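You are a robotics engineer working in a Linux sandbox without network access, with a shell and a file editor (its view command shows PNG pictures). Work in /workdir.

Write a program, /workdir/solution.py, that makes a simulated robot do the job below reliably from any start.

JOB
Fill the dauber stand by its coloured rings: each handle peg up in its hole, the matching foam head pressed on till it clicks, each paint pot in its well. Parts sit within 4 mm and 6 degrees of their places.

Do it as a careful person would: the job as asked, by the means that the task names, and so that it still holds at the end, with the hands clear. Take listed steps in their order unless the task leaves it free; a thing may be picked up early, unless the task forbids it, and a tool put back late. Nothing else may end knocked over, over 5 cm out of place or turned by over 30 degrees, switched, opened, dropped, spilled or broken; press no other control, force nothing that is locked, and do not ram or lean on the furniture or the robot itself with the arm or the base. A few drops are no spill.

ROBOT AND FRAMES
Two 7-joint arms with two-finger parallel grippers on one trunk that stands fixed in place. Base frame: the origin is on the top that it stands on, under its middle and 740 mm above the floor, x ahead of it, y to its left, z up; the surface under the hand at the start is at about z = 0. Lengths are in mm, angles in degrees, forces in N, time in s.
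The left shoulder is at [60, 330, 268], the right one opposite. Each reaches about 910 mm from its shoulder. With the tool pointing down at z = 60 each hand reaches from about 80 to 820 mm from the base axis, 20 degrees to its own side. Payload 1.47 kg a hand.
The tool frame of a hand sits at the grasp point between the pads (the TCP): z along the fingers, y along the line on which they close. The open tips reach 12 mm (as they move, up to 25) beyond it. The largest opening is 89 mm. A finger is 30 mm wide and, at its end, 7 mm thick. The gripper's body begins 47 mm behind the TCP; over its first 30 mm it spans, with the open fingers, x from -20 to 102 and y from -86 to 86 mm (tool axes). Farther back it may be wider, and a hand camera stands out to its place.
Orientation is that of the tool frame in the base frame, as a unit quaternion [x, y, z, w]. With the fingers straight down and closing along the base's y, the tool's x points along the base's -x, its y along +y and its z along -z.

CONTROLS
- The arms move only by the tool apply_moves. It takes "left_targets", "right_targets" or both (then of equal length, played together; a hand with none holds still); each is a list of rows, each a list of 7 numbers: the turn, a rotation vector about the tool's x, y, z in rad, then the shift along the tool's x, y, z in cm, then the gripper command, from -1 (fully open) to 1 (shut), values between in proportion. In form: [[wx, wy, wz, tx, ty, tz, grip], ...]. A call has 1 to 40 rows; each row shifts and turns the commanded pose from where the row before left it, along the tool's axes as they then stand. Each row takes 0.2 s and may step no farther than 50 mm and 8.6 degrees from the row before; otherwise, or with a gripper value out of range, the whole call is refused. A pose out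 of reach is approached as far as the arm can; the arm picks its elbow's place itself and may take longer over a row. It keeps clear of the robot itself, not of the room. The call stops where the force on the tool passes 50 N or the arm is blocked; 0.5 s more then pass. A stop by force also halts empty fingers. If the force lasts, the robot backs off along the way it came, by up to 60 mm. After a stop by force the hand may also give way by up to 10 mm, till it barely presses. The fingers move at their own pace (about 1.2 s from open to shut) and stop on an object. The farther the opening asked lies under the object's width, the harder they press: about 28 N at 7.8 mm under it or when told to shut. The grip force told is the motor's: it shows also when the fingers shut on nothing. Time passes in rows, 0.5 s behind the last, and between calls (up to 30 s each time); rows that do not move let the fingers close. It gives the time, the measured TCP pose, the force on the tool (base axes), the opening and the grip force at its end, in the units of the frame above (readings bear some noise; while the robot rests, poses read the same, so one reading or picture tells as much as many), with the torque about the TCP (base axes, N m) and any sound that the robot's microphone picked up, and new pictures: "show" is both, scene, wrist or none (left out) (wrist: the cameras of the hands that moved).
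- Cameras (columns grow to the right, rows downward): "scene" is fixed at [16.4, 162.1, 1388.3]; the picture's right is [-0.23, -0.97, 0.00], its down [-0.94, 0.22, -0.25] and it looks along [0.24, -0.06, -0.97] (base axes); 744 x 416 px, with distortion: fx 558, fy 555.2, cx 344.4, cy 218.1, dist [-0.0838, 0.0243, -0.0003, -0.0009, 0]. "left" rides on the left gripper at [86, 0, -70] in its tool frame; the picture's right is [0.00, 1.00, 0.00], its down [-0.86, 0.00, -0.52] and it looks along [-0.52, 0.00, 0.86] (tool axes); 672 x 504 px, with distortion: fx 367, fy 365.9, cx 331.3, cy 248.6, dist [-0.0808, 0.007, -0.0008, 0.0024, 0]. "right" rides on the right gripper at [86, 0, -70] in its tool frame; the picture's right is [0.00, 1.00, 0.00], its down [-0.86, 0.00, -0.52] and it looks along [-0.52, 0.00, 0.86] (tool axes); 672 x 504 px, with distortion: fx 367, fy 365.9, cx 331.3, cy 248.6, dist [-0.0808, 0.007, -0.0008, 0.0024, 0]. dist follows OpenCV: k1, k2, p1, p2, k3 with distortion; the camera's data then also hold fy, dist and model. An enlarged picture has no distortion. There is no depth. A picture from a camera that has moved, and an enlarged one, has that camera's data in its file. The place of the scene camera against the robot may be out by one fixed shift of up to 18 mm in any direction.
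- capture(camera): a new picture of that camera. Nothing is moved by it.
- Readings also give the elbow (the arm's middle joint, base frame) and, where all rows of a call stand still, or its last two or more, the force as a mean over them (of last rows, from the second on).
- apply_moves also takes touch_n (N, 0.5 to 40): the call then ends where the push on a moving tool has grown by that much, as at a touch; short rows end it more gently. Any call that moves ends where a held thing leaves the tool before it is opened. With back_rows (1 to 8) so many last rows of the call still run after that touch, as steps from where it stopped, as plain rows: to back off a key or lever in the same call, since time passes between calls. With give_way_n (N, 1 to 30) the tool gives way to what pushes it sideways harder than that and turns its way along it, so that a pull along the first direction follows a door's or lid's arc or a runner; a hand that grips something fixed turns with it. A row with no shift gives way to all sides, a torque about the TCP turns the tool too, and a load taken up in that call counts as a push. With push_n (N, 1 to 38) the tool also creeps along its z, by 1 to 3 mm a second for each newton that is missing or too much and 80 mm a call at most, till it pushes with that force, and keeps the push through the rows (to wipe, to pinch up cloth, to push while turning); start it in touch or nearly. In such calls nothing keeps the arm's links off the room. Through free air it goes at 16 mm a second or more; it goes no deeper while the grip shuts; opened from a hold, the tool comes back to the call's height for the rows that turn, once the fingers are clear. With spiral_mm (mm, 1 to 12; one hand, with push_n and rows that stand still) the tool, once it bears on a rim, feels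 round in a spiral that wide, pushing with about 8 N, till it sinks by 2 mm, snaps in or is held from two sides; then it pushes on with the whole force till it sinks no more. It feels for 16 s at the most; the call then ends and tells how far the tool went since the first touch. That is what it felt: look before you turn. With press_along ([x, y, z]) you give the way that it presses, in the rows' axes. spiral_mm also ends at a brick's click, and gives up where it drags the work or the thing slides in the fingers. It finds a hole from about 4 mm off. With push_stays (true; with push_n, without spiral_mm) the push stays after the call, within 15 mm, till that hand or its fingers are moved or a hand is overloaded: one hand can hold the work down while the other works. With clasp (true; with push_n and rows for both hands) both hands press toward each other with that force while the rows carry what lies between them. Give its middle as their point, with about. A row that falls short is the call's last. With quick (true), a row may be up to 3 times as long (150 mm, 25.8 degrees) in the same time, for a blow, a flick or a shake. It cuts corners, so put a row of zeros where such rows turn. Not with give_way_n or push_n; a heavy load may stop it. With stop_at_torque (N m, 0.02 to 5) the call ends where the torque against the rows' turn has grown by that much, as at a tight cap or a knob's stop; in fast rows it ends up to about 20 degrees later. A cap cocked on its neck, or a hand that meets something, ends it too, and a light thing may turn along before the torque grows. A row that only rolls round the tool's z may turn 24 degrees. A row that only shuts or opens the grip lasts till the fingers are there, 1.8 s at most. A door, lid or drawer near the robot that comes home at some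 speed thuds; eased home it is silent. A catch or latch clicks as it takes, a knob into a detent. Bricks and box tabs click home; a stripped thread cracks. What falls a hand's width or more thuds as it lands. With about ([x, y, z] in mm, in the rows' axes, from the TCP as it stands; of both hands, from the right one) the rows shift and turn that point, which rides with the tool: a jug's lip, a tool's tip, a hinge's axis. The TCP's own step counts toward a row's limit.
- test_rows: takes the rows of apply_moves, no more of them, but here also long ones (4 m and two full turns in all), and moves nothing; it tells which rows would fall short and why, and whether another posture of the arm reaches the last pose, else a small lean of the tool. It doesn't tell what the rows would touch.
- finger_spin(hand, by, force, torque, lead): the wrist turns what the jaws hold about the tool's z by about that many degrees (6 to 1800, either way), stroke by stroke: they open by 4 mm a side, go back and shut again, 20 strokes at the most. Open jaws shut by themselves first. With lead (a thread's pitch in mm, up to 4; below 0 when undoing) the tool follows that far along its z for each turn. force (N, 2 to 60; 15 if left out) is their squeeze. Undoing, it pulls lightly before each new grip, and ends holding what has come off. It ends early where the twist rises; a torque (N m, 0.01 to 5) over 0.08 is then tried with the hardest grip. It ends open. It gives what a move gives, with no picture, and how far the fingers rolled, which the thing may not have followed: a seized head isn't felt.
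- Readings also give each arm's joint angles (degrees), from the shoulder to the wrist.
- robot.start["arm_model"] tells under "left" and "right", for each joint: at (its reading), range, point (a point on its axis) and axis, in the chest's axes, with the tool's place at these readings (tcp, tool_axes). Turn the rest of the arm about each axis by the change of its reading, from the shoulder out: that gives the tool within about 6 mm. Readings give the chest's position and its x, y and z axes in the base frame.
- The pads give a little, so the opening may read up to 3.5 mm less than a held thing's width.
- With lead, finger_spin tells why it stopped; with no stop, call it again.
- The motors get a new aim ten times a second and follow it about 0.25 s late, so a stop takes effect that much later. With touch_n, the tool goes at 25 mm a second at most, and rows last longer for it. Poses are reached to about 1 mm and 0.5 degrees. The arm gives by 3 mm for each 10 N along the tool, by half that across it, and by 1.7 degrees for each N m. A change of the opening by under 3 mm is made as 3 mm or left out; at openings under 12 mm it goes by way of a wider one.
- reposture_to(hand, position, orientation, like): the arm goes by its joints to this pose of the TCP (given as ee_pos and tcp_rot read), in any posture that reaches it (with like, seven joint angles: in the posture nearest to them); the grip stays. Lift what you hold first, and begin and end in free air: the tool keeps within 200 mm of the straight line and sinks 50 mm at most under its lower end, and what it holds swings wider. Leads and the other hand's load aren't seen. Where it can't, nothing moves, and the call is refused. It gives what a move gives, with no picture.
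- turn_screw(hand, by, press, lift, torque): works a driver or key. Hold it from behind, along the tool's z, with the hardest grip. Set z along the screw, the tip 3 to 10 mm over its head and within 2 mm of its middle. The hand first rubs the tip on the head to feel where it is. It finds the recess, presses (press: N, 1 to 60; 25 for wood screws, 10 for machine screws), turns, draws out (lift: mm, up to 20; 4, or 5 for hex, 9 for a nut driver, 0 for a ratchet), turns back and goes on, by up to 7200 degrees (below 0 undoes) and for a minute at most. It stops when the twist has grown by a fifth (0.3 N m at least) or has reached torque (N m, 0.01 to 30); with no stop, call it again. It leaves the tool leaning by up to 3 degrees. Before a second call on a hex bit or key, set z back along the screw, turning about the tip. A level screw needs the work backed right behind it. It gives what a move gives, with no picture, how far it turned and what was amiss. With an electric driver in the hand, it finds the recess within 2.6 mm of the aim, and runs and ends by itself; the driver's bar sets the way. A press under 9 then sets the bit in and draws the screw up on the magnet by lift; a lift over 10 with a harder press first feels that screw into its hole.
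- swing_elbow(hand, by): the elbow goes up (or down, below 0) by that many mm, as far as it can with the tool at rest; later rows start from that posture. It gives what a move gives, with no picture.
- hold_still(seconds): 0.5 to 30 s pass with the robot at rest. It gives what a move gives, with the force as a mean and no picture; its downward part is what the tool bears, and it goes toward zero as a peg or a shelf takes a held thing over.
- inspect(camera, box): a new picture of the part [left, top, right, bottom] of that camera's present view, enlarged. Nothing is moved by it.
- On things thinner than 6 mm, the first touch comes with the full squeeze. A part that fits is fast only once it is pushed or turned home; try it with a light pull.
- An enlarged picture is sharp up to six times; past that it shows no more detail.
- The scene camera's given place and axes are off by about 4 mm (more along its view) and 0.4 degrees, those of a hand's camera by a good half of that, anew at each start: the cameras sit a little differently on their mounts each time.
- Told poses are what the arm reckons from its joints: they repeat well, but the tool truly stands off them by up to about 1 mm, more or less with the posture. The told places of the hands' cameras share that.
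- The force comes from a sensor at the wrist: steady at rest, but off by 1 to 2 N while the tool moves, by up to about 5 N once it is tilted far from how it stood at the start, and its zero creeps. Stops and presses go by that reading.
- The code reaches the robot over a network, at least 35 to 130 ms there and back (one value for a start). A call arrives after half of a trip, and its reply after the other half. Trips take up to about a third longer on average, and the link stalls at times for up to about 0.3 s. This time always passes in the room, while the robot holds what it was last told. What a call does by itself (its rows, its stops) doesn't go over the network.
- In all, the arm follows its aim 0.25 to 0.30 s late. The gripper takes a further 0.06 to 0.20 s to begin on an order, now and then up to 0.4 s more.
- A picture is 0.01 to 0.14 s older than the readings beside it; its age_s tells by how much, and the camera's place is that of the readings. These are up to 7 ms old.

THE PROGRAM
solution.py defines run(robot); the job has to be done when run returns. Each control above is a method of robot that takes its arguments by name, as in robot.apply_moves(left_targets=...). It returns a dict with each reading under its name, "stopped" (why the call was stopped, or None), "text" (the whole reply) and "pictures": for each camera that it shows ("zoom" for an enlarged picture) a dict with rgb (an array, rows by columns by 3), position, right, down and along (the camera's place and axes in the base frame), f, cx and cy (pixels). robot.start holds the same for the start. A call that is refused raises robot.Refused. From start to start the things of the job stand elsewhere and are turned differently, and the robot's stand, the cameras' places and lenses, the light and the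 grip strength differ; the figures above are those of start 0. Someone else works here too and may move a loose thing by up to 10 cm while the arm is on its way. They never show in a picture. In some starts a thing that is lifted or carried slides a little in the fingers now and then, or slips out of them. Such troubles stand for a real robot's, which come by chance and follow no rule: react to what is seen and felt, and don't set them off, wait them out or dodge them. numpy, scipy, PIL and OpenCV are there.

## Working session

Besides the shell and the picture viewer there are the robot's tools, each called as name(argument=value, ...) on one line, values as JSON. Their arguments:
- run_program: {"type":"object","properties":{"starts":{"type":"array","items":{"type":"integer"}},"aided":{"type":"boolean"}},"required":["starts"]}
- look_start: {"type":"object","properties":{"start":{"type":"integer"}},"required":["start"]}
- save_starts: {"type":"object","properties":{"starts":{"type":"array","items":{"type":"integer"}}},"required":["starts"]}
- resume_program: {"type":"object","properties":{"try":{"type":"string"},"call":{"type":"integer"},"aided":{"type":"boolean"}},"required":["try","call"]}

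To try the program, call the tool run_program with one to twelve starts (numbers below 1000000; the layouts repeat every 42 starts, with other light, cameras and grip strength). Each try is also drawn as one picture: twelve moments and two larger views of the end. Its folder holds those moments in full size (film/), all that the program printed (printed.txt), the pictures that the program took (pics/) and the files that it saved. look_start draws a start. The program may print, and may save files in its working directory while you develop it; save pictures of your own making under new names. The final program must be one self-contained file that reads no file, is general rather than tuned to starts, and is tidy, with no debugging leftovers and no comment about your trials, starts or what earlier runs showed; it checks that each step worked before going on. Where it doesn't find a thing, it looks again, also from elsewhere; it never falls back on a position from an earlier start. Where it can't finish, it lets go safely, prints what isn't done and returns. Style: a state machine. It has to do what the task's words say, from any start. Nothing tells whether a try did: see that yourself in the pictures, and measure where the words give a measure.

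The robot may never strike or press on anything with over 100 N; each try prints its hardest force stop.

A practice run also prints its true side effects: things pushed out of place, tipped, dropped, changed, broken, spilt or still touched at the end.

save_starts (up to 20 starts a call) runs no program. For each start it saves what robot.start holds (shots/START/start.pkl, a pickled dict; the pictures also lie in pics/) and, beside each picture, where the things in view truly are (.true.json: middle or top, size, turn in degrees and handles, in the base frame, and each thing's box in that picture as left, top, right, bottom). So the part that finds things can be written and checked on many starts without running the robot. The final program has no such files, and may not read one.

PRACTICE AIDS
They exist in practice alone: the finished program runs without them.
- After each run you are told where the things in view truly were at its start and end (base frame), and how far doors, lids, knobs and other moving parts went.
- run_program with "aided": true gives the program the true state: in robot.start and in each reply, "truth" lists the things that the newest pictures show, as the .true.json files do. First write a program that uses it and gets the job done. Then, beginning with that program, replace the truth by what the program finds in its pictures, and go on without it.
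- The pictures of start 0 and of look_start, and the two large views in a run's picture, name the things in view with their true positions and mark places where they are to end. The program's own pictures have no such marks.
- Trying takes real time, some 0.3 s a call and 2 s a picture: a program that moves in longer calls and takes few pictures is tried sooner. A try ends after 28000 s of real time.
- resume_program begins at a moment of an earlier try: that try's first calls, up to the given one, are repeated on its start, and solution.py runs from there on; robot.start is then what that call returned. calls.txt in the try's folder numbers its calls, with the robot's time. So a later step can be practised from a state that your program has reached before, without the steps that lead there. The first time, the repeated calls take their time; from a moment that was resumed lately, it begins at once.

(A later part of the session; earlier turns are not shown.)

```bash
cd /workdir; cat src/p0_head.py src/p2_room.py
```

```text
"""Fill the dauber stand: handles into their holes, foam heads onto the pegs, pots into their wells.

The job is a state machine (class Job).  It rests on three layers:
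  Eyes   finds the stand and the parts by fitting their outlines to the hand cameras' pictures,
  Room   tells how far a hand or an arm stays from everything around it,
  Rig    plans and drives the two arms.
Lengths are in mm, angles in degrees unless a name says otherwise, forces in N; all in the base frame.
"""
import math
from collections import Counter, defaultdict, namedtuple
from dataclasses import dataclass
from enum import Enum, auto
from itertools import islice, product

import cv2
import numpy as np
from scipy.optimize import least_squares, linear_sum_assignment
from scipy.spatial.transform import Rotation

HANDS = ("left", "right")
COLOURS = ("white", "pink", "purple", "red", "green")
KINDS = ("handle", "head", "pot")

# The board and the stand.  The stand's x runs from its wells to its holes, its y along the rows.
BOARD_TOP, BOARD_HALF = 9.0, np.array([175.0, 410.0])
STAND_HALF, STAND_STEP = np.array([52.0, 160.0]), 2.0
SLOT_Y = np.array([-128.0, -64.0, 0.0, 64.0, 128.0])
HOLE_X, HOLE_TOP, HOLE_FLOOR, HOLE_RING = 29.0, 49.0, 17.0, 17.0
WELL_X, WELL_TOP, WELL_FLOOR, WELL_RING = -26.0, 27.0, 15.0, 24.0
SOCKET_RADIUS, SOCKET_TOP = 16.0, 33.0
RINGS = ((HOLE_X, HOLE_TOP, HOLE_RING), (WELL_X, WELL_TOP, WELL_RING))
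COLLAR_TOP = 86.0                   # above a handle's foot; the head comes to sit on it

FULL_OPENING = 89.0
UP = np.array([0.0, 0.0, 1.0])
POINTING_DOWN = np.diag([-1.0, 1.0, -1.0])

Pose = namedtuple("Pose", "p R")


# ---------------------------------------------------------------------------------------- geometry

def unit(v):
    v = np.asarray(v, float)
    return v / np.maximum(np.linalg.norm(v, axis=-1, keepdims=True), 1e-12)


def turn(rotvec):
    return Rotation.from_rotvec(rotvec).as_matrix()


def rotvec_of(matrix):
    return Rotation.from_matrix(matrix).as_rotvec()


def about_z(degrees):
    return turn(np.multiply.outer(np.radians(degrees), UP))


def wrapped(degrees):
    return (degrees + 180.0) % 360.0 - 180.0


def angle_between(a, b):
    return math.degrees(math.acos(np.clip(np.dot(unit(a), unit(b)), -1.0, 1.0)))


def frame_around(axis):
    """A rotation whose z column is the axis and whose y column is level."""
    return about_z(math.degrees(math.atan2(axis[1], axis[0]))) @ turn([0.0, math.radians(angle_between(axis, UP)), 0.0])


def righting(axis):
    """The least rotation that sets an axis upright."""
    return turn(unit(np.cross(axis, UP)) * math.radians(angle_between(axis, UP)))


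def placed(pose, points):
    return points @ pose.R.T + pose.p


def joined(outer, inner):
    """A pose that is given in the frame of another, in the base frame."""
    return Pose(placed(outer, inner.p), outer.R @ inner.R)


def relative(outer, pose):
    return Pose((pose.p - outer.p) @ outer.R, outer.R.T @ pose.R)


def circle(count):
    angles = (np.arange(count) + 0.5) * 2 * math.pi / count
    return np.column_stack([np.cos(angles), np.sin(angles), np.zeros(count)])


def level_grid(xs, ys, z):
    return np.stack(np.meshgrid(xs, ys, [z], indexing="ij"), axis=-1)[:, :, 0]


def tool_axes(yaw, lean=0.0):
    """Fingers down, closing level.  At yaw 0 the camera is on the robot's side; a lean above 0 lowers it."""
    return about_z(yaw) @ turn([0.0, -math.radians(lean), 0.0]) @ POINTING_DOWN


def yaw_of(R):
    return math.degrees(math.atan2(-R[0, 1], R[1, 1]))


def between(a, b, steps, laps=0):
    """Poses along the straight way from a to b (without a); laps adds whole turns about the vertical."""
    swing = wrapped(yaw_of(b.R) - yaw_of(a.R)) + 360.0 * laps
    rest = rotvec_of(a.R.T @ about_z(-swing) @ b.R)
    share = np.arange(1, steps + 1) / steps
    return Pose(a.p + np.outer(share, b.p - a.p), about_z(share * swing) @ a.R @ turn(np.outer(share, rest)))


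def steps_between(a, b, step_mm, step_degrees, laps=0):
    swing = wrapped(yaw_of(b.R) - yaw_of(a.R)) + 360.0 * laps
    rest = math.degrees(np.linalg.norm(rotvec_of(a.R.T @ about_z(-swing) @ b.R)))
    return max(1, math.ceil(np.linalg.norm(b.p - a.p) / step_mm), math.ceil((abs(swing) + rest) / step_degrees))


@dataclass
class Place:
    """Where a flat-standing thing is: its middle on the table and its turn."""
    xy: np.ndarray
    yaw: float

    @property
    def pose(self):
        return Pose(np.append(self.xy, 0.0), about_z(self.yaw))

    def to_base(self, local):
        return np.asarray(local, float) @ about_z(self.yaw).T + np.append(self.xy, 0.0)

    def to_local(self, points):
        return (np.asarray(points, float) - np.append(self.xy, 0.0)) @ about_z(self.yaw)


# ---------------------------------------------------------------------------------------- arms and room

class Arm:
    """Kinematics of one arm.  Joint vectors come in batches, (n, 7), in radians."""

    def __init__(self, model, chest):
        self.at = np.radians(model["at"])
        self.limits = np.radians(model["range"])
        self.points = np.array(model["point"]) + chest
        self.axes = unit(model["axis"])
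        self.tcp = np.array(model["tcp"]) + chest
        self.tool = Rotation.from_matrix(np.transpose(model["tool_axes"])).as_matrix()
        self.skews = np.cross(np.eye(3), self.axes[:, None, :])
        self.shoulder = self.points[0]
        self.sense = np.sign(self.axes[0, 2])

    def forward(self, q):
        """Points on the joints' axes, the axes, and the tool's pose."""
        angles = (q - self.at)[:, :, None, None]
        turns = np.eye(3) + np.sin(angles) * self.skews + (1 - np.cos(angles)) * (self.skews @ self.skews)
        R, t = np.broadcast_to(np.eye(3), (len(q), 3, 3)), np.zeros((len(q), 3))
        points, axes = np.empty((len(q), 7, 3)), np.empty((len(q), 7, 3))
        for i in range(7):
            points[:, i], axes[:, i] = R @ self.points[i] + t, R @ self.axes[i]
            R = R @ turns[:, i]
            t = points[:, i] - R @ self.points[i]
        return points, axes, Pose(R @ self.tcp + t, R @ self.tool)

    def linearise(self, q, goal):
        points, axes, tool = self.forward(q)
        jacobian = np.concatenate([np.cross(axes, tool.p[:, None] - points) / 300.0, axes], axis=2)
        error = np.concatenate([(goal.p - tool.p) / 300.0, rotvec_of(goal.R @ tool.R.transpose(0, 2, 1))], axis=1)
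        return jacobian.transpose(0, 2, 1), error

    def approach(self, q, goal, rounds):
        """Least joint motion toward the goal, as the arm itself does it; also the error left."""
        for _ in range(rounds):
            jacobian, error = self.linearise(q, goal)
            back = jacobian.transpose(0, 2, 1)
            step = (back @ np.linalg.solve(jacobian @ back + 1e-5 * np.eye(6), error[:, :, None]))[:, :, 0]
            q = q + step / np.maximum(1.0, np.abs(step).max(axis=1, keepdims=True) / 0.5)
        return q, np.linalg.norm(error, axis=1)

    def follow(self, q, path):
        """The postures along a path of poses, or None where the arm could not follow it smoothly."""
        postures = [q]
        for p, R in zip(*path):
            q, error = self.approach(q[None], Pose(p, R), 3)
            q = q[0]
            if error[0] > 0.03 or self.slack(q) < 2.0 or np.abs(q - postures[-1]).max() > 0.6:
                return None
            postures.append(q)
        return np.array(postures[1:])

    def postures_for(self, goals):
        """Postures with the elbow in different places for each goal: (index of the goal, posture)."""
        swivels = np.radians([-80, -55, -30, 0, 30, 55, 80])
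        index = np.repeat(np.arange(len(goals.p)), len(swivels))
        goal = Pose(goals.p[index], goals.R[index])
        swivel = np.tile(swivels, len(goals.p))
        wrist = goal.p - 247.0 * goal.R[:, :, 2] - self.shoulder
        reach = np.hypot(wrist[:, 0], wrist[:, 1])
        q = np.tile(np.radians([0.0, 0.0, 0.0, 0.0, 0.0, 60.0, 0.0]), (len(index), 1))
        q[:, 0], q[:, 2] = self.sense * np.arctan2(wrist[:, 1], wrist[:, 0]) + swivel, -swivel
        q[:, 1] = np.radians(np.interp(reach, [150, 400, 700], [-55, -10, 50]))
        q[:, 3] = np.radians(np.interp(reach, [150, 400, 700], [165, 135, 50]))
        _, axes, tool = self.forward(q)
        side, wanted = tool.R[:, :, 1], goal.R[:, :, 1]
        q[:, 6] = np.arctan2((np.cross(side, wanted) * axes[:, 6]).sum(axis=1), (side * wanted).sum(axis=1))
        q, error = self.approach(q, goal, 10)
        q[:, ::2] = np.radians(wrapped(np.degrees(q[:, ::2])))
        good = (error < 1e-3) & (self.slack(q) > 4.0)
        return index[good], q[good]

    def slack(self, q):
        """Degrees to the nearest joint limit."""
        return np.degrees(np.minimum(q - self.limits[:, 0], self.limits[:, 1] - q).min(axis=-1))

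    def awkwardness(self, q):
        """Grows near joint limits and singular postures, and as the elbow drops to a side."""
        points, _, tool = self.forward(q)
        ease = np.linalg.svd(self.linearise(q, tool)[0], compute_uv=False)[:, -1]
        return (np.maximum(0.0, 14.0 - self.slack(q)) + 150.0 * np.maximum(0.0, 0.2 - ease)
                + 0.05 * np.maximum(0.0, 520.0 - points[:, 3, 2]))

    def balls(self, q):
        """Balls that wrap the links from the upper arm to the wrist: centres (n, k, 3), radii (k,)."""
        points, axes, tool = self.forward(q)
        shoulder, upper, elbow, wrist, flange = (points[:, i] for i in (0, 2, 3, 4, 6))
        crook = wrist + axes[:, 4] * ((elbow - wrist) * axes[:, 4]).sum(axis=1, keepdims=True)
        knuckle = flange - 97.0 * tool.R[:, :, 2]
        centres = [shoulder + share * (upper - shoulder) for share in (0.35, 0.7)] + [elbow]
        centres += [crook + share * (wrist - crook) for share in (0.1, 0.35, 0.6, 0.8, 1.0)]
        centres += [knuckle, (knuckle + flange) / 2]
        return np.stack(centres, axis=1), np.array([70.0, 70, 85, 65, 60, 62, 70, 68, 55, 50]), tool


def fingertip(opening):
    """How far the fingertips reach beyond the TCP; they swing on 55 mm links."""
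    return math.sqrt(55.0 ** 2 - (opening / 2 - 9.0) ** 2) - 30.0


def hand_balls(opening):
    """The hand as balls (x, y, z, radius) in the tool frame; the thin fingers are a cloud of points."""
    tip, half = fingertip(opening), opening / 2
    balls = [(92, 0, -80, 22), (60, 0, -103, 13), (-47, 0, -89, 19), (-47, 0, -108, 19),
             (0, 0, -130, 42), (0, 0, -165, 45)]
    for side in (-1, 1):
        for back, thickness in ((0, 7), (12, 11), (25, 14), (38, 20)):
            balls += [(x, side * (half + y), tip - back, 0) for x in (-15, 0, 15) for y in (0, thickness)]
        balls += [(0, side * (half + 21), tip - 60, 15), (0, side * max(half + 28, 45), tip - 82, 15),
                  (0, side * 22, -72, 26), (0, side * 25, -100, 32)]
    return np.array(balls, float)


def gap_to_box(points, low, high):
    outside = np.maximum(np.asarray(low) - points, points - np.asarray(high))
    return np.linalg.norm(np.maximum(outside, 0.0), axis=-1) + np.minimum(outside.max(axis=-1), 0.0)


def gap_to_pillars(points, pillars):
    """Distance to the nearest of some upright cylinders (x, y, radius, bottom, top)."""
    x, y, radius, bottom, top = np.transpose(pillars)
    out = np.hypot(points[..., 0, None] - x, points[..., 1, None] - y) - radius
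    over = np.maximum(points[..., 2, None] - top, bottom - points[..., 2, None])
    gaps = np.hypot(np.maximum(out, 0.0), np.maximum(over, 0.0)) + np.minimum(np.maximum(out, over), 0.0)
    return gaps.min(axis=-1)


def gap_to_rod(points, a, b):
    a, b = np.asarray(a, float), np.asarray(b, float)
    share = np.clip((points - a) @ (b - a) / ((b - a) @ (b - a)), 0.0, 1.0)
    return np.linalg.norm(points - a - share[..., None] * (b - a), axis=-1)


class Room:
    """Everything that the hands and arms have to keep clear of."""
    WALL_BEYOND_BOARD = 150.0       # the room's walls run this close past the board's left and far edges
    SILL_DEPTH, SILL_Z, SILL_END = 50.0, (240.0, 295.0), 130.0
    GUARD = 98.0                    # the robot itself keeps a hand's flanks this far from a pedestal's axis

    def __init__(self, shoulders, leftmost):
        self.shoulders = shoulders
        self.leftmost = leftmost        # how far left the robot reached at the start
        self.stand = self.board = None
        self.parts = {}
        self.sockets = []

    def move_stand(self, place):
        """Note the stand's place; what has been put into it goes along."""
        for part in self.parts.values():
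            if part.placed:
                part.put(joined(place.pose, relative(self.stand.pose, part.pose)))
        self.stand = place

    def floor_at(self, point):
        on_stand = self.stand.to_local(point)
        if np.all(np.abs(on_stand[:2]) < STAND_HALF):
            return HOLE_TOP if on_stand[0] > STAND_STEP else WELL_TOP
        return BOARD_TOP if self.on_board_by(point) > 0 else 0.0

    def on_board_by(self, point):
        """How far inside the board's outline a point lies; below 0 outside."""
        return float((BOARD_HALF - np.abs(self.board.to_local(point)[:2])).min())

    def wall_limits(self):
        if self.board is None:
            return 720.0, self.leftmost + 5.0
        return self.board.xy + BOARD_HALF + self.WALL_BEYOND_BOARD

    def work_area(self):
        """The ranges of x and y in which a part may lie."""
        x, y = self.board.xy
        return (-70.0, x + BOARD_HALF[0] + 110.0), (y - BOARD_HALF[1] - 190.0, y + BOARD_HALF[1] + 135.0)

    def pillars(self, skip):
        """The upright cylinders that the parts and the empty sockets take up."""
        pillars = [(*xy, SOCKET_RADIUS, -50.0, SOCKET_TOP) for xy in self.sockets]
        pillars += [pillar for part in self.parts.values() if part not in skip for pillar in part.pillars]
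        return np.reshape(pillars, (-1, 5))

    def free_spots(self, skip):
        """Spots on the board, and the level distance from each to the nearest thing."""
        xs, ys = (np.arange(35.0 - half, half - 34.0, 35.0) for half in BOARD_HALF)
        spots = self.board.to_base(level_grid(xs, ys, BOARD_TOP).reshape(-1, 3))
        gaps = gap_to_box(self.stand.to_local(spots)[:, :2], -STAND_HALF, STAND_HALF)
        for x, y, radius, _, _ in self.pillars(skip):
            gaps = np.minimum(gaps, np.hypot(spots[:, 0] - x, spots[:, 1] - y) - radius)
        return spots, gaps

    def gap_to_things(self, points, skip=()):
        """Distance to the table and what is on it.  Before the survey, all below 160 mm counts as taken."""
        if self.board is None:
            return points[..., 2] - 160.0
        low = points[..., 2] < 260.0
        gaps = np.where(low, points[..., 2], points[..., 2] - 150.0)
        near = points[low]
        if len(near):
            on_stand = self.stand.to_local(near)
            found = [gaps[low], gap_to_box(self.board.to_local(near), [*-BOARD_HALF, -50.0], [*BOARD_HALF, BOARD_TOP]),
                     gap_to_box(on_stand, [*-STAND_HALF, -50.0], [*STAND_HALF, WELL_TOP]),
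                     gap_to_box(on_stand, [STAND_STEP, -STAND_HALF[1], -50.0], [*STAND_HALF, HOLE_TOP])]
            pillars = self.pillars(skip)
            close = gap_to_box(pillars[:, :2], near[:, :2].min(axis=0), near[:, :2].max(axis=0)) < 130.0
            if close.any():
                found.append(gap_to_pillars(near, pillars[close]))
            gaps[low] = np.min(found, axis=0)
        return gaps

    def hides(self, points, eye, skip=()):
        """Which points the eye cannot see for the things in front of them."""
        steps = np.concatenate([np.arange(2.0, 20.0, 3.0), np.arange(20.0, 170.0, 8.0)])
        rays = points[:, None] + steps[:, None] * unit(eye - points)[:, None]
        return (self.gap_to_things(rays, skip).min(axis=1) < -0.5) | (self.gap_to_robot(rays[:, 7::3]).min(axis=1) < 0.0)

    def gap_to_walls(self, points):
        far, left = self.wall_limits()
        sill = gap_to_box(points, [-900.0, left - self.SILL_DEPTH, self.SILL_Z[0]],
                          [self.SILL_END, left + 100.0, self.SILL_Z[1]])
        return np.minimum(np.minimum(far - points[..., 0], left - points[..., 1]), sill)

    def gap_to_trunk(self, points):
        """Distance to the mast between the arms."""
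        return np.min([gap_to_pillars(points, [(0.0, 0.0, 50.0, -50.0, 60.0)]),
                       gap_to_box(points, [-100.0, -28.0, 50.0], [70.0, 28.0, 125.0]),
                       gap_to_rod(points, [-7.0, 0.0, 135.0], [-165.0, 0.0, 740.0]) - 20.0], axis=0)

    def gap_to_pedestal(self, points, hand):
        x, y = self.shoulders[hand][:2]
        return gap_to_pillars(points, [(x, y, 64.0, -50.0, 15.0), (x, y, 48.0, -50.0, 170.0),
                                       (x, y, 85.0, 170.0, 320.0)])

    def gap_to_robot(self, points):
        return np.min([self.gap_to_trunk(points), *(self.gap_to_pedestal(points, hand) for hand in HANDS)], axis=0)

    def hand_clearance(self, poses, balls, skip=()):
        """For each tool pose, the least room around the hand."""
        points = poses.p[:, None] + balls[:, :3] @ poses.R.transpose(0, 2, 1)
        gaps = self.gap_to_things(points, skip) - balls[:, 3]
        stout = balls[:, 3] > 0
        gaps[:, stout] -= 3.0
        fixed = np.minimum(self.gap_to_robot(points) - 4.0, self.gap_to_walls(points))
        flanks = poses.p[:, None, :2] + np.array([[-55.0], [55.0]]) * poses.R[:, None, :2, 1]
        guarded = [np.linalg.norm(flanks - shoulder[:2], axis=2) - self.GUARD for shoulder in self.shoulders.values()]
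        return np.hstack([gaps, fixed - balls[:, 3], *guarded]).min(axis=1)
```

```bash
cd /workdir; cat src/p4_rig.py
```

```text
# ---------------------------------------------------------------------------------------- motion

class Setback(Exception):
    """A step could not be planned, or it did not end as it should."""


@dataclass
class Way:
    """A pose to work at, the pose in free air from which it is approached, and a posture for that."""
    choice: int
    goal: Pose
    hover: Pose
    posture: np.ndarray
    cost: float


class Rig:
    ROW_MM, ROW_DEGREES = 46.0, 8.3
    TRANSIT_GAP = 15.0              # room kept around a hand on its way
    LANES_X = (330.0, 440.0)        # lanes this far ahead are clear of the trunk
    WORK_GAP = 1.5                  # room needed where it takes or puts a part
    WITHDRAWAL = 54.0               # and on this much of the way back from there

    def __init__(self, robot):
        self.robot = robot
        self.reading = robot.start
        chest = np.array(robot.start["chest position"])
        self.arms = {hand: Arm(robot.start["arm_model"][hand], chest) for hand in HANDS}
        centres, radii = self.body("left")
        self.room = Room({hand: arm.shoulder for hand, arm in self.arms.items()}, (centres[:, 1] + radii).max())
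        self.aim = {hand: self.measured(hand) for hand in HANDS}
        self.opening = dict.fromkeys(HANDS, FULL_OPENING)
        self.load = dict.fromkeys(HANDS)        # balls around the held part, in the tool frame
        self.heard = []

    # -- readings

    def measured(self, hand):
        return Pose(np.array(self.reading[hand + "_ee_pos"]),
                    Rotation.from_quat(self.reading[hand + "_tcp_rot"]).as_matrix())

    def joints(self, hand):
        return np.radians(self.reading[hand + "_joint angles"])

    def width(self, hand):
        return self.reading[hand + "_width"]

    def heard_click(self):
        return any("snap" in sound or "click" in sound for sound in self.heard)

    def call(self, control, **arguments):
        try:
            self.reading = getattr(self.robot, control)(**arguments)
        except self.robot.Refused as refusal:
            raise Setback(f"{control} was refused: {refusal}") from refusal
        self.heard += [line for line in self.reading["text"].splitlines() if line.startswith("heard")]
        return self.reading

    # -- plain moves

    def rows(self, hand, path):
        grip = 1.0 - 2.0 * self.opening[hand] / FULL_OPENING
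        rows, last = [], self.aim[hand]
        for p, R in zip(*path):
            rows.append([*rotvec_of(last.R.T @ R).tolist(), *(last.R.T @ (p - last.p) / 10.0).tolist(), grip])
            last = Pose(p, R)
        return rows

    def path(self, start, legs, step=ROW_MM):
        """The poses, row by row, along some legs (pose, laps)."""
        pieces = []
        for number, (goal, laps) in enumerate(legs, 1):
            moves = laps or not (np.allclose(goal.p, start.p) and np.allclose(goal.R, start.R))
            if moves or (number == len(legs) and not pieces):
                pieces.append(between(start, goal, steps_between(start, goal, step, self.ROW_DEGREES, laps), laps))
            start = goal
        return Pose(*(np.concatenate(column) for column in zip(*pieces)))

    def drive(self, hand, path, **options):
        """Run along a path; False if the arm was stopped or fell short."""
        rows = self.rows(hand, path)
        for first in range(0, len(rows), 40):
            reply = self.call("apply_moves", **{hand + "_targets": rows[first:first + 40]}, **options)
            if reply["stopped"] or "out of reach" in reply["text"]:
                self.aim[hand] = self.measured(hand)
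                return False
        self.aim[hand] = Pose(path.p[-1], path.R[-1])
        return True

    def line(self, hand, goal, step=ROW_MM, **options):
        return self.drive(hand, self.path(self.aim[hand], [(goal, 0)], step), **options)

    def shift(self, hand, by, step=ROW_MM, **options):
        aim = self.aim[hand]
        return self.line(hand, Pose(aim.p + by, aim.R), step, **options)

    def grip(self, hand, opening):
        self.opening[hand] = opening
        self.shift(hand, np.zeros(3))
        return self.width(hand)

    def sink_to(self, hand, goal):
        """Come down to a pose closely, in stages that each make up for half of what the last one missed."""
        for height in (12.0, 6.0, 0.0):
            stage = goal.p + height * UP
            self.must(self.line(hand, Pose(stage, goal.R), 8.0), hand)
            self.aim[hand] = Pose((stage + self.measured(hand).p) / 2, goal.R)

    def photograph(self, hand):
        """The hand camera's picture data, taken at rest."""
        self.shift(hand, np.zeros(3), show="wrist")
        self.aim[hand] = self.measured(hand)
        return self.reading["pictures"][hand]

    def in_reach(self, hand, path):
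        """The robot's own word on whether it can run a path without meeting itself."""
        rows = self.rows(hand, path)
        return "every row is in reach" in self.robot.test_rows(**{hand + "_targets": rows[:40]})["text"]

    # -- clearance

    def hand_shape(self, hand, opening=None):
        """The hand with what it holds."""
        if self.load[hand] is not None:
            return np.vstack([hand_balls(self.width(hand)), self.load[hand]])
        return hand_balls(self.opening[hand] if opening is None else opening)

    def body(self, hand):
        """Balls that wrap an arm and its hand as they now stand: centres and radii."""
        arm = self.arms[hand]
        centres, radii, tool = arm.balls(self.joints(hand)[None])
        balls = hand_balls(self.width(hand))
        balls = np.vstack([balls[balls[:, 3] > 0], [0.0, 0.0, 0.0, 55.0]])
        return (np.vstack([arm.shoulder, centres[0], tool.p + balls[:, :3] @ tool.R[0].T]),
                np.concatenate([[90.0], radii, balls[:, 3]]))

    def arm_clearance(self, hand, postures, alone=False):
        """For each posture, the least room around the arm's links, and (unless alone) to the other arm."""
        room, other = self.room, HANDS[hand == "left"]
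        centres, radii, tool = self.arms[hand].balls(postures)
        gaps = np.min([room.gap_to_things(centres) - 10.0, room.gap_to_trunk(centres), room.gap_to_walls(centres),
                       room.gap_to_pedestal(centres, other)], axis=0)
        gaps[:, -4:] = np.minimum(gaps[:, -4:], room.gap_to_pedestal(centres[:, -4:], hand) + 5.0)
        if alone:
            return (gaps - radii).min(axis=1)
        hand_part = np.array([[0, 0, -20, 50], [0, 40, -80, 55], [0, -40, -80, 55], [85, 0, -85, 35], [0, 0, -150, 60.0]])
        centres = np.concatenate([centres, tool.p[:, None] + hand_part[:, :3] @ tool.R.transpose(0, 2, 1)], axis=1)
        theirs, their_radii = self.body(other)
        apart = (np.linalg.norm(centres[:, :, None] - theirs, axis=-1) - their_radii).min(axis=2)
        return np.minimum((gaps - radii).min(axis=1), (apart - np.append(radii, hand_part[:, 3])).min(axis=1) - 10.0)

    def is_clear(self, hand, start, postures, tight_ends=()):
        """Whether a run of postures keeps its distance; less room will do near those ends (0, -1) that are tight."""
        postures = np.vstack([start, postures])
        postures = np.insert(postures, np.arange(1, len(postures)), (postures[1:] + postures[:-1]) / 2, axis=0)
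        tool = self.arms[hand].forward(postures)[2]
        around_hand, wanted = self.room.hand_clearance(tool, self.hand_shape(hand)), self.TRANSIT_GAP
        for end in tight_ends:
            away = (np.linalg.norm((tool.p - tool.p[end])[:, :2], axis=1)
                    + 60.0 * np.linalg.norm(tool.R - tool.R[end], axis=(1, 2)))
            wanted = np.minimum(wanted, min(around_hand[end], 5.0) - 1.5 + 0.12 * away)
        around_arm = self.arm_clearance(hand, postures)
        return np.all(around_hand >= wanted) and around_arm.min() >= min(0.0, around_arm[0] - 1.5)

    # -- planning

    def ways(self, hand, goals, hovers, penalties, opening, skip=(), alone=False, keep=6):
        """The best ways to work at one of some poses, cheapest first."""
        if not len(goals.p):
            return []
        arm, balls = self.arms[hand], hand_balls(opening)
        gaps = np.min([self.room.hand_clearance(Pose(goals.p + back * unit(hovers.p - goals.p), goals.R), balls, skip)
                       for back in np.linspace(0.0, self.WITHDRAWAL, 4)], axis=0)
        aloft = self.room.hand_clearance(hovers, self.hand_shape(hand, opening))
        costs = np.asarray(penalties, float) + 2.0 * np.maximum(0.0, 8.0 - gaps)
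        usable = np.flatnonzero((gaps >= self.WORK_GAP) & (aloft >= 5.0))
        usable = usable[np.argsort(costs[usable], kind="stable")]
        ways = []
        for first in range(0, len(usable), 48):
            batch = usable[first:first + 48]
            if len(ways) >= keep and costs[batch[0]] > ways[keep - 1].cost:
                break
            index, postures = arm.postures_for(Pose(goals.p[batch], goals.R[batch]))
            if not len(index):
                continue
            index, raised = batch[index], postures
            for share in (0.34, 0.67, 1.0):
                step = Pose(goals.p[index] + share * (hovers.p[index] - goals.p[index]), goals.R[index])
                raised, error = arm.approach(raised, step, 3)
            room = np.minimum(self.arm_clearance(hand, postures, alone), self.arm_clearance(hand, raised, alone))
            total = (costs[index] + arm.awkwardness(postures) + 0.25 * np.maximum(0.0, 40.0 - room)
                     + 0.04 * np.degrees(np.abs(raised - self.joints(hand)).max(axis=1)))
            total[(room < 0.0) | (error > 0.03) | (arm.slack(raised) < 4.0)] = np.inf
            for choice in np.unique(index[np.isfinite(total)]):
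                best = np.argmin(np.where(index == choice, total, np.inf))
                ways.append(Way(choice, Pose(goals.p[choice], goals.R[choice]),
                                Pose(hovers.p[choice], hovers.R[choice]), raised[best], total[best]))
            ways.sort(key=lambda way: way.cost)
        return ways[:keep]

    def exits(self, hand, pose, posture, z):
        """Clear ways from a pose to the height z, straight up or to a lane in front: (stops, last posture)."""
        arm, (x, y, low), upright = self.arms[hand], pose.p, tool_axes(yaw_of(pose.R))
        lane_y = np.clip(y, arm.shoulder[1] - 380.0, arm.shoulder[1] + 380.0)
        near, far = (Pose(np.array([lane_x, lane_y, z]), upright) for lane_x in self.LANES_X)
        above, lifted = np.array([x, y, z]), Pose(np.array([x, y, min(z, low + 80.0)]), pose.R)
        for stops in ([Pose(above, pose.R)], [Pose(above, upright)], [lifted, near], [lifted, far], [near],
                      [Pose(np.append(near.p[:2], low), pose.R), near]):
            postures = arm.follow(posture, self.path(pose, [(stop, 0) for stop in stops]))
            if postures is not None and self.is_clear(hand, posture, postures, (0,)):
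                yield stops, postures[-1]

    def crossings(self, hand, way, heights):
        """Pairs of a way out of the present pose and a way (backwards) into the hover pose."""
        for z in heights:
            entries = list(islice(self.exits(hand, way.hover, way.posture, z), 3))
            if entries:
                yield from product(islice(self.exits(hand, self.aim[hand], self.joints(hand), z), 3), entries)

    def routes(self, hand, way):
        """Legs to the hover pose, the plainest first; the wrist may turn either way round."""
        start = self.aim[hand]
        top = max(start.p[2], way.hover.p[2])
        turns = (0, -1 if wrapped(yaw_of(way.hover.R) - yaw_of(start.R)) > 0 else 1)
        for laps in turns:
            yield [(way.hover, laps)]
        for (out, _), (back, _) in self.crossings(hand, way, top + np.array([0.0, 45.0, 100.0, 170.0])):
            for laps in turns:
                yield [(stop, laps * (stop is back[-1])) for stop in out + back[::-1] + [way.hover]]

    def travel_by_rows(self, hand, way):
        arm, posture = self.arms[hand], self.joints(hand)
        descent = self.path(way.hover, [(way.goal, 0)], 25.0)
        planned = arm.follow(way.posture, descent)
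        limit = 6.0 + (arm.awkwardness(planned[-1:])[0] if planned is not None else 0.0)
        for legs in self.routes(hand, way):
            path = self.path(self.aim[hand], legs)
            postures = arm.follow(posture, path)
            working = None if postures is None else arm.follow(postures[-1], descent)
            if (working is not None and arm.awkwardness(working[-1:])[0] <= limit
                    and self.arm_clearance(hand, np.vstack([postures[-1], working])).min() >= 0.0
                    and self.is_clear(hand, posture, postures, (0, -1)) and self.in_reach(hand, path)):
                self.must(self.drive(hand, path), hand)
                return True
        return False

    def travel_by_joints(self, hand, way):
        """Change the posture high above the table, then come down."""
        top = max(self.aim[hand].p[2], way.hover.p[2])
        for (out, first), (back, last) in self.crossings(hand, way, np.unique(np.maximum(top, [230.0, 290.0, 360.0]))):
            rise = self.path(self.aim[hand], [(stop, 0) for stop in out])
            if not (self.is_clear(hand, first, np.linspace(first, last, 25)) and self.in_reach(hand, rise)):
                continue
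            self.must(self.drive(hand, rise), hand)
            try:
                self.call("reposture_to", hand=hand, position=back[-1].p.tolist(), like=np.degrees(last).tolist(),
                          orientation=Rotation.from_matrix(back[-1].R).as_quat().tolist())
            except Setback:
                return False
            self.aim[hand] = self.measured(hand) if self.reading["stopped"] else back[-1]
            self.must(not self.reading["stopped"], hand)
            return self.travel_by_rows(hand, way)
        return False

    def must(self, arrived, hand):
        if not arrived:
            raise Setback(f"the {hand} arm was stopped on its way: {self.reading['stopped'] or 'out of reach'}")

    def travel(self, hand, ways):
        """Go to the hover pose of the first way that works out, and return that way."""
        for way in ways:
            if self.travel_by_rows(hand, way) or self.travel_by_joints(hand, way):
                descent = self.path(self.aim[hand], [(way.goal, 0)])
                if np.allclose(way.goal.p, way.hover.p) or self.in_reach(hand, descent):
                    return way
        raise Setback(f"no way for the {hand} hand")

    def go_to_any(self, hand, poses, penalties=None):
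        """Go to one of some poses in free air, the earlier ones preferred."""
        goals = Pose(*(np.array(column) for column in zip(*poses)))
        penalties = np.arange(len(poses)) if penalties is None else penalties
        return self.travel(hand, self.ways(hand, goals, goals, penalties, self.opening[hand]))
```

```bash
cd /workdir; cat src/p5_plan.py
```

```text
# ---------------------------------------------------------------------------------------- taking and putting

# Where on its axis a part is gripped; the openings for reaching round it, for holding it, and the least and most that
# the fingers read on it; how far above its place it is lined up, how deep it goes in, and with what force.
Grip = namedtuple("Grip", "height wide tight least most hover depth push")
GRIPS = {"handle": Grip(83.0, 36.0, 12.2, 14.0, 22.0, 48.0, 32.0, 5.0),
         "head": Grip(25.0, 56.0, 32.0, 32.9, 43.0, 35.0, 10.0, 16.0),
         "pot": Grip(32.0, 50.0, 26.0, 30.0, 37.0, 32.0, 12.0, 5.0)}


class Errand(Enum):
    """Where a part is brought: to its place, or aside to be taken anew, standing or laid on its side."""
    HOME = auto()
    STANDING = auto()
    LYING = auto()

    @property
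    def tilt(self):
        return 89.0 if self is Errand.LYING else 0.0


Plan = namedtuple("Plan", "cost hand pitch errand")     # the pitch is the tool's lean against the part's axis


class Planner:
    """Chooses the hand, the grip and the errand for a part."""
    YAWS = np.arange(0.0, 360.0, 15.0)
    LEANS = (0, 12, -12, 24, -24, 35, -35, 45, -45, 55, -55, 62, -62)
    PAD = np.array([0.0, 0.0, 10.0])    # the middle of the pads, in the tool's frame
    STANDOFF = 70.0                     # from a grip back to the pose from which the part is measured
    TOO_COSTLY = 110.0

    def __init__(self, rig, eyes):
        self.rig, self.room, self.eyes = rig, rig.room, eyes

    def grasps(self, part, pitch):
        """Tool poses that take a part at a pitch, their hover poses and their penalties.

        A low part is taken by the pads' corner, and higher still where a finger would meet the board.
        """
        grip, centre = GRIPS[part.kind], placed(part.pose, GRIPS[part.kind].height * UP)
        R = (frame_around(part.axis) if part.tilt > 5.0 else np.eye(3)) @ tool_axes(self.YAWS, pitch)
        R = R[(R[:, 2, 2] < -math.cos(math.radians(63.0))) & (np.abs(R[:, 2, 1]) < 0.24)]
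        floor = part.middle[2] - part.solid.rest_height(part.axis)
        floors = [floor, BOARD_TOP] if floor < BOARD_TOP - 3.0 else [floor]
        R, floors = np.tile(R, (len(floors), 1, 1)), np.repeat(floors, len(R))
        to_corner = np.outer(np.sign(R[:, 2, 0]), [-15.0, 0.0, 0.0]) + fingertip(grip.least) * UP - self.PAD
        depths = centre[2] - floors - 3.0 - np.abs(R[:, 2, 1]) * (grip.wide / 2 + 7.0)
        share = np.clip(1.0 + depths / (to_corner * R[:, 2]).sum(axis=1), 0.0, 0.7)
        p = centre - np.einsum("nij,nj->ni", R, self.PAD + share[:, None] * to_corner)
        back = UP if part.profile == "handle in socket" else -R[:, :, 2]
        penalties = 20.0 * np.abs(R[:, 2, 1]) + 25.0 * (1.0 + R[:, 2, 2]) + 30.0 * share ** 2
        return Pose(p, R), Pose(p + self.STANDOFF * back, R), penalties

    def pick_ways(self, hand, part, pitch, alone=False):
        return self.rig.ways(hand, *self.grasps(part, pitch), GRIPS[part.kind].wide, [part], alone)

    def floors(self, part, errand):
        """The spots on which an errand may end, with their penalties."""
        home = self.eyes.home_of(part).p
        if errand is Errand.HOME:
            return home[None], np.zeros(1)
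        if part.kind == "handle":
            spots = np.array([[*xy, BOARD_TOP] for xy in self.room.sockets]).reshape(-1, 3)
            return spots, 0.02 * np.linalg.norm(spots - home, axis=1)
        spots, gaps = self.room.free_spots([part])
        detours = np.linalg.norm(spots - home, axis=1) + np.linalg.norm(spots - part.middle, axis=1)
        off_centre = np.maximum(0.0, np.abs(spots[:, 1]) - 150.0)      # the other hand may have to take over
        penalties = 0.25 * np.maximum(0.0, 110.0 - gaps) + 0.02 * detours + (0.03 if part.tilt > 5.0 else 0.2) * off_centre
        best = [index for index in np.argsort(penalties)[:12] if gaps[index] > 45.0]
        return spots[best], penalties[best]

    @staticmethod
    def setting(part, held, R, floor):
        """The tool's pose at which a held part rests on a spot."""
        middle = floor + part.solid.rest_height(R @ held.R[:, 2]) * UP
        return Pose(middle - R @ placed(held, part.solid.middle), R)

    def place_ways(self, hand, part, held, errand, alone=False):
        axis, grip = held.R[:, 2], GRIPS[part.kind]
        pitch = math.degrees(math.atan2(-axis[0], -axis[2]))
        R = tool_axes(0.0, pitch - math.copysign(errand.tilt, pitch))
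        if not errand.tilt:
            R = righting(R @ axis) @ R
        floors, penalties = self.floors(part, errand)
        goals = [self.setting(part, held, spin @ R, floor) for floor in floors for spin in about_z(self.YAWS)]
        goals = Pose(np.reshape([goal.p for goal in goals], (-1, 3)), np.array([goal.R for goal in goals]))
        hovers = Pose(goals.p + grip.hover * UP, goals.R)
        return self.rig.ways(hand, goals, hovers, np.repeat(penalties, len(self.YAWS)), grip.wide, [part], alone)

    def errands(self, part):
        """What may be done with a part as it rests, the most direct first, with the leans to put it down at."""
        if part.kind == "handle" or part.tilt < 5.0:
            yield Errand.HOME, self.LEANS[:5] if part.tilt < 5.0 else self.LEANS
        yield Errand.STANDING, self.LEANS
        if part.tilt > 45.0 and part.kind != "handle":
            yield Errand.LYING, self.LEANS

    def plan(self, part, hands, failures):
        """The cheapest plan for the most direct errand; each failure of a hand and pitch adds to its cost."""
        for errand, leans in self.errands(part):
            best = Plan(self.TOO_COSTLY, None, None, errand)
            for (rank, hand), lean in product(enumerate(hands), leans):
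                pitch = lean + math.copysign(errand.tilt, lean)
                penalty = 12.0 * rank + 30.0 * failures[hand, pitch]
                if part.tilt < 45.0:        # a raised camera sees little of what is under the part
                    penalty += 0.3 * lean if lean > 0 else -0.6 * lean
                picks = penalty + 8.0 < best.cost and self.pick_ways(hand, part, pitch, alone=True)
                if picks and penalty + picks[0].cost < best.cost:
                    puts = self.place_ways(hand, part, relative(picks[0].goal, part.pose), errand, alone=True)
                    if puts and penalty + picks[0].cost + puts[0].cost < best.cost:
                        best = Plan(penalty + picks[0].cost + puts[0].cost, hand, pitch, errand)
            if best.hand:
                return best
        failures.clear()
        raise Setback(f"no hand can get at the {part.name}")
```

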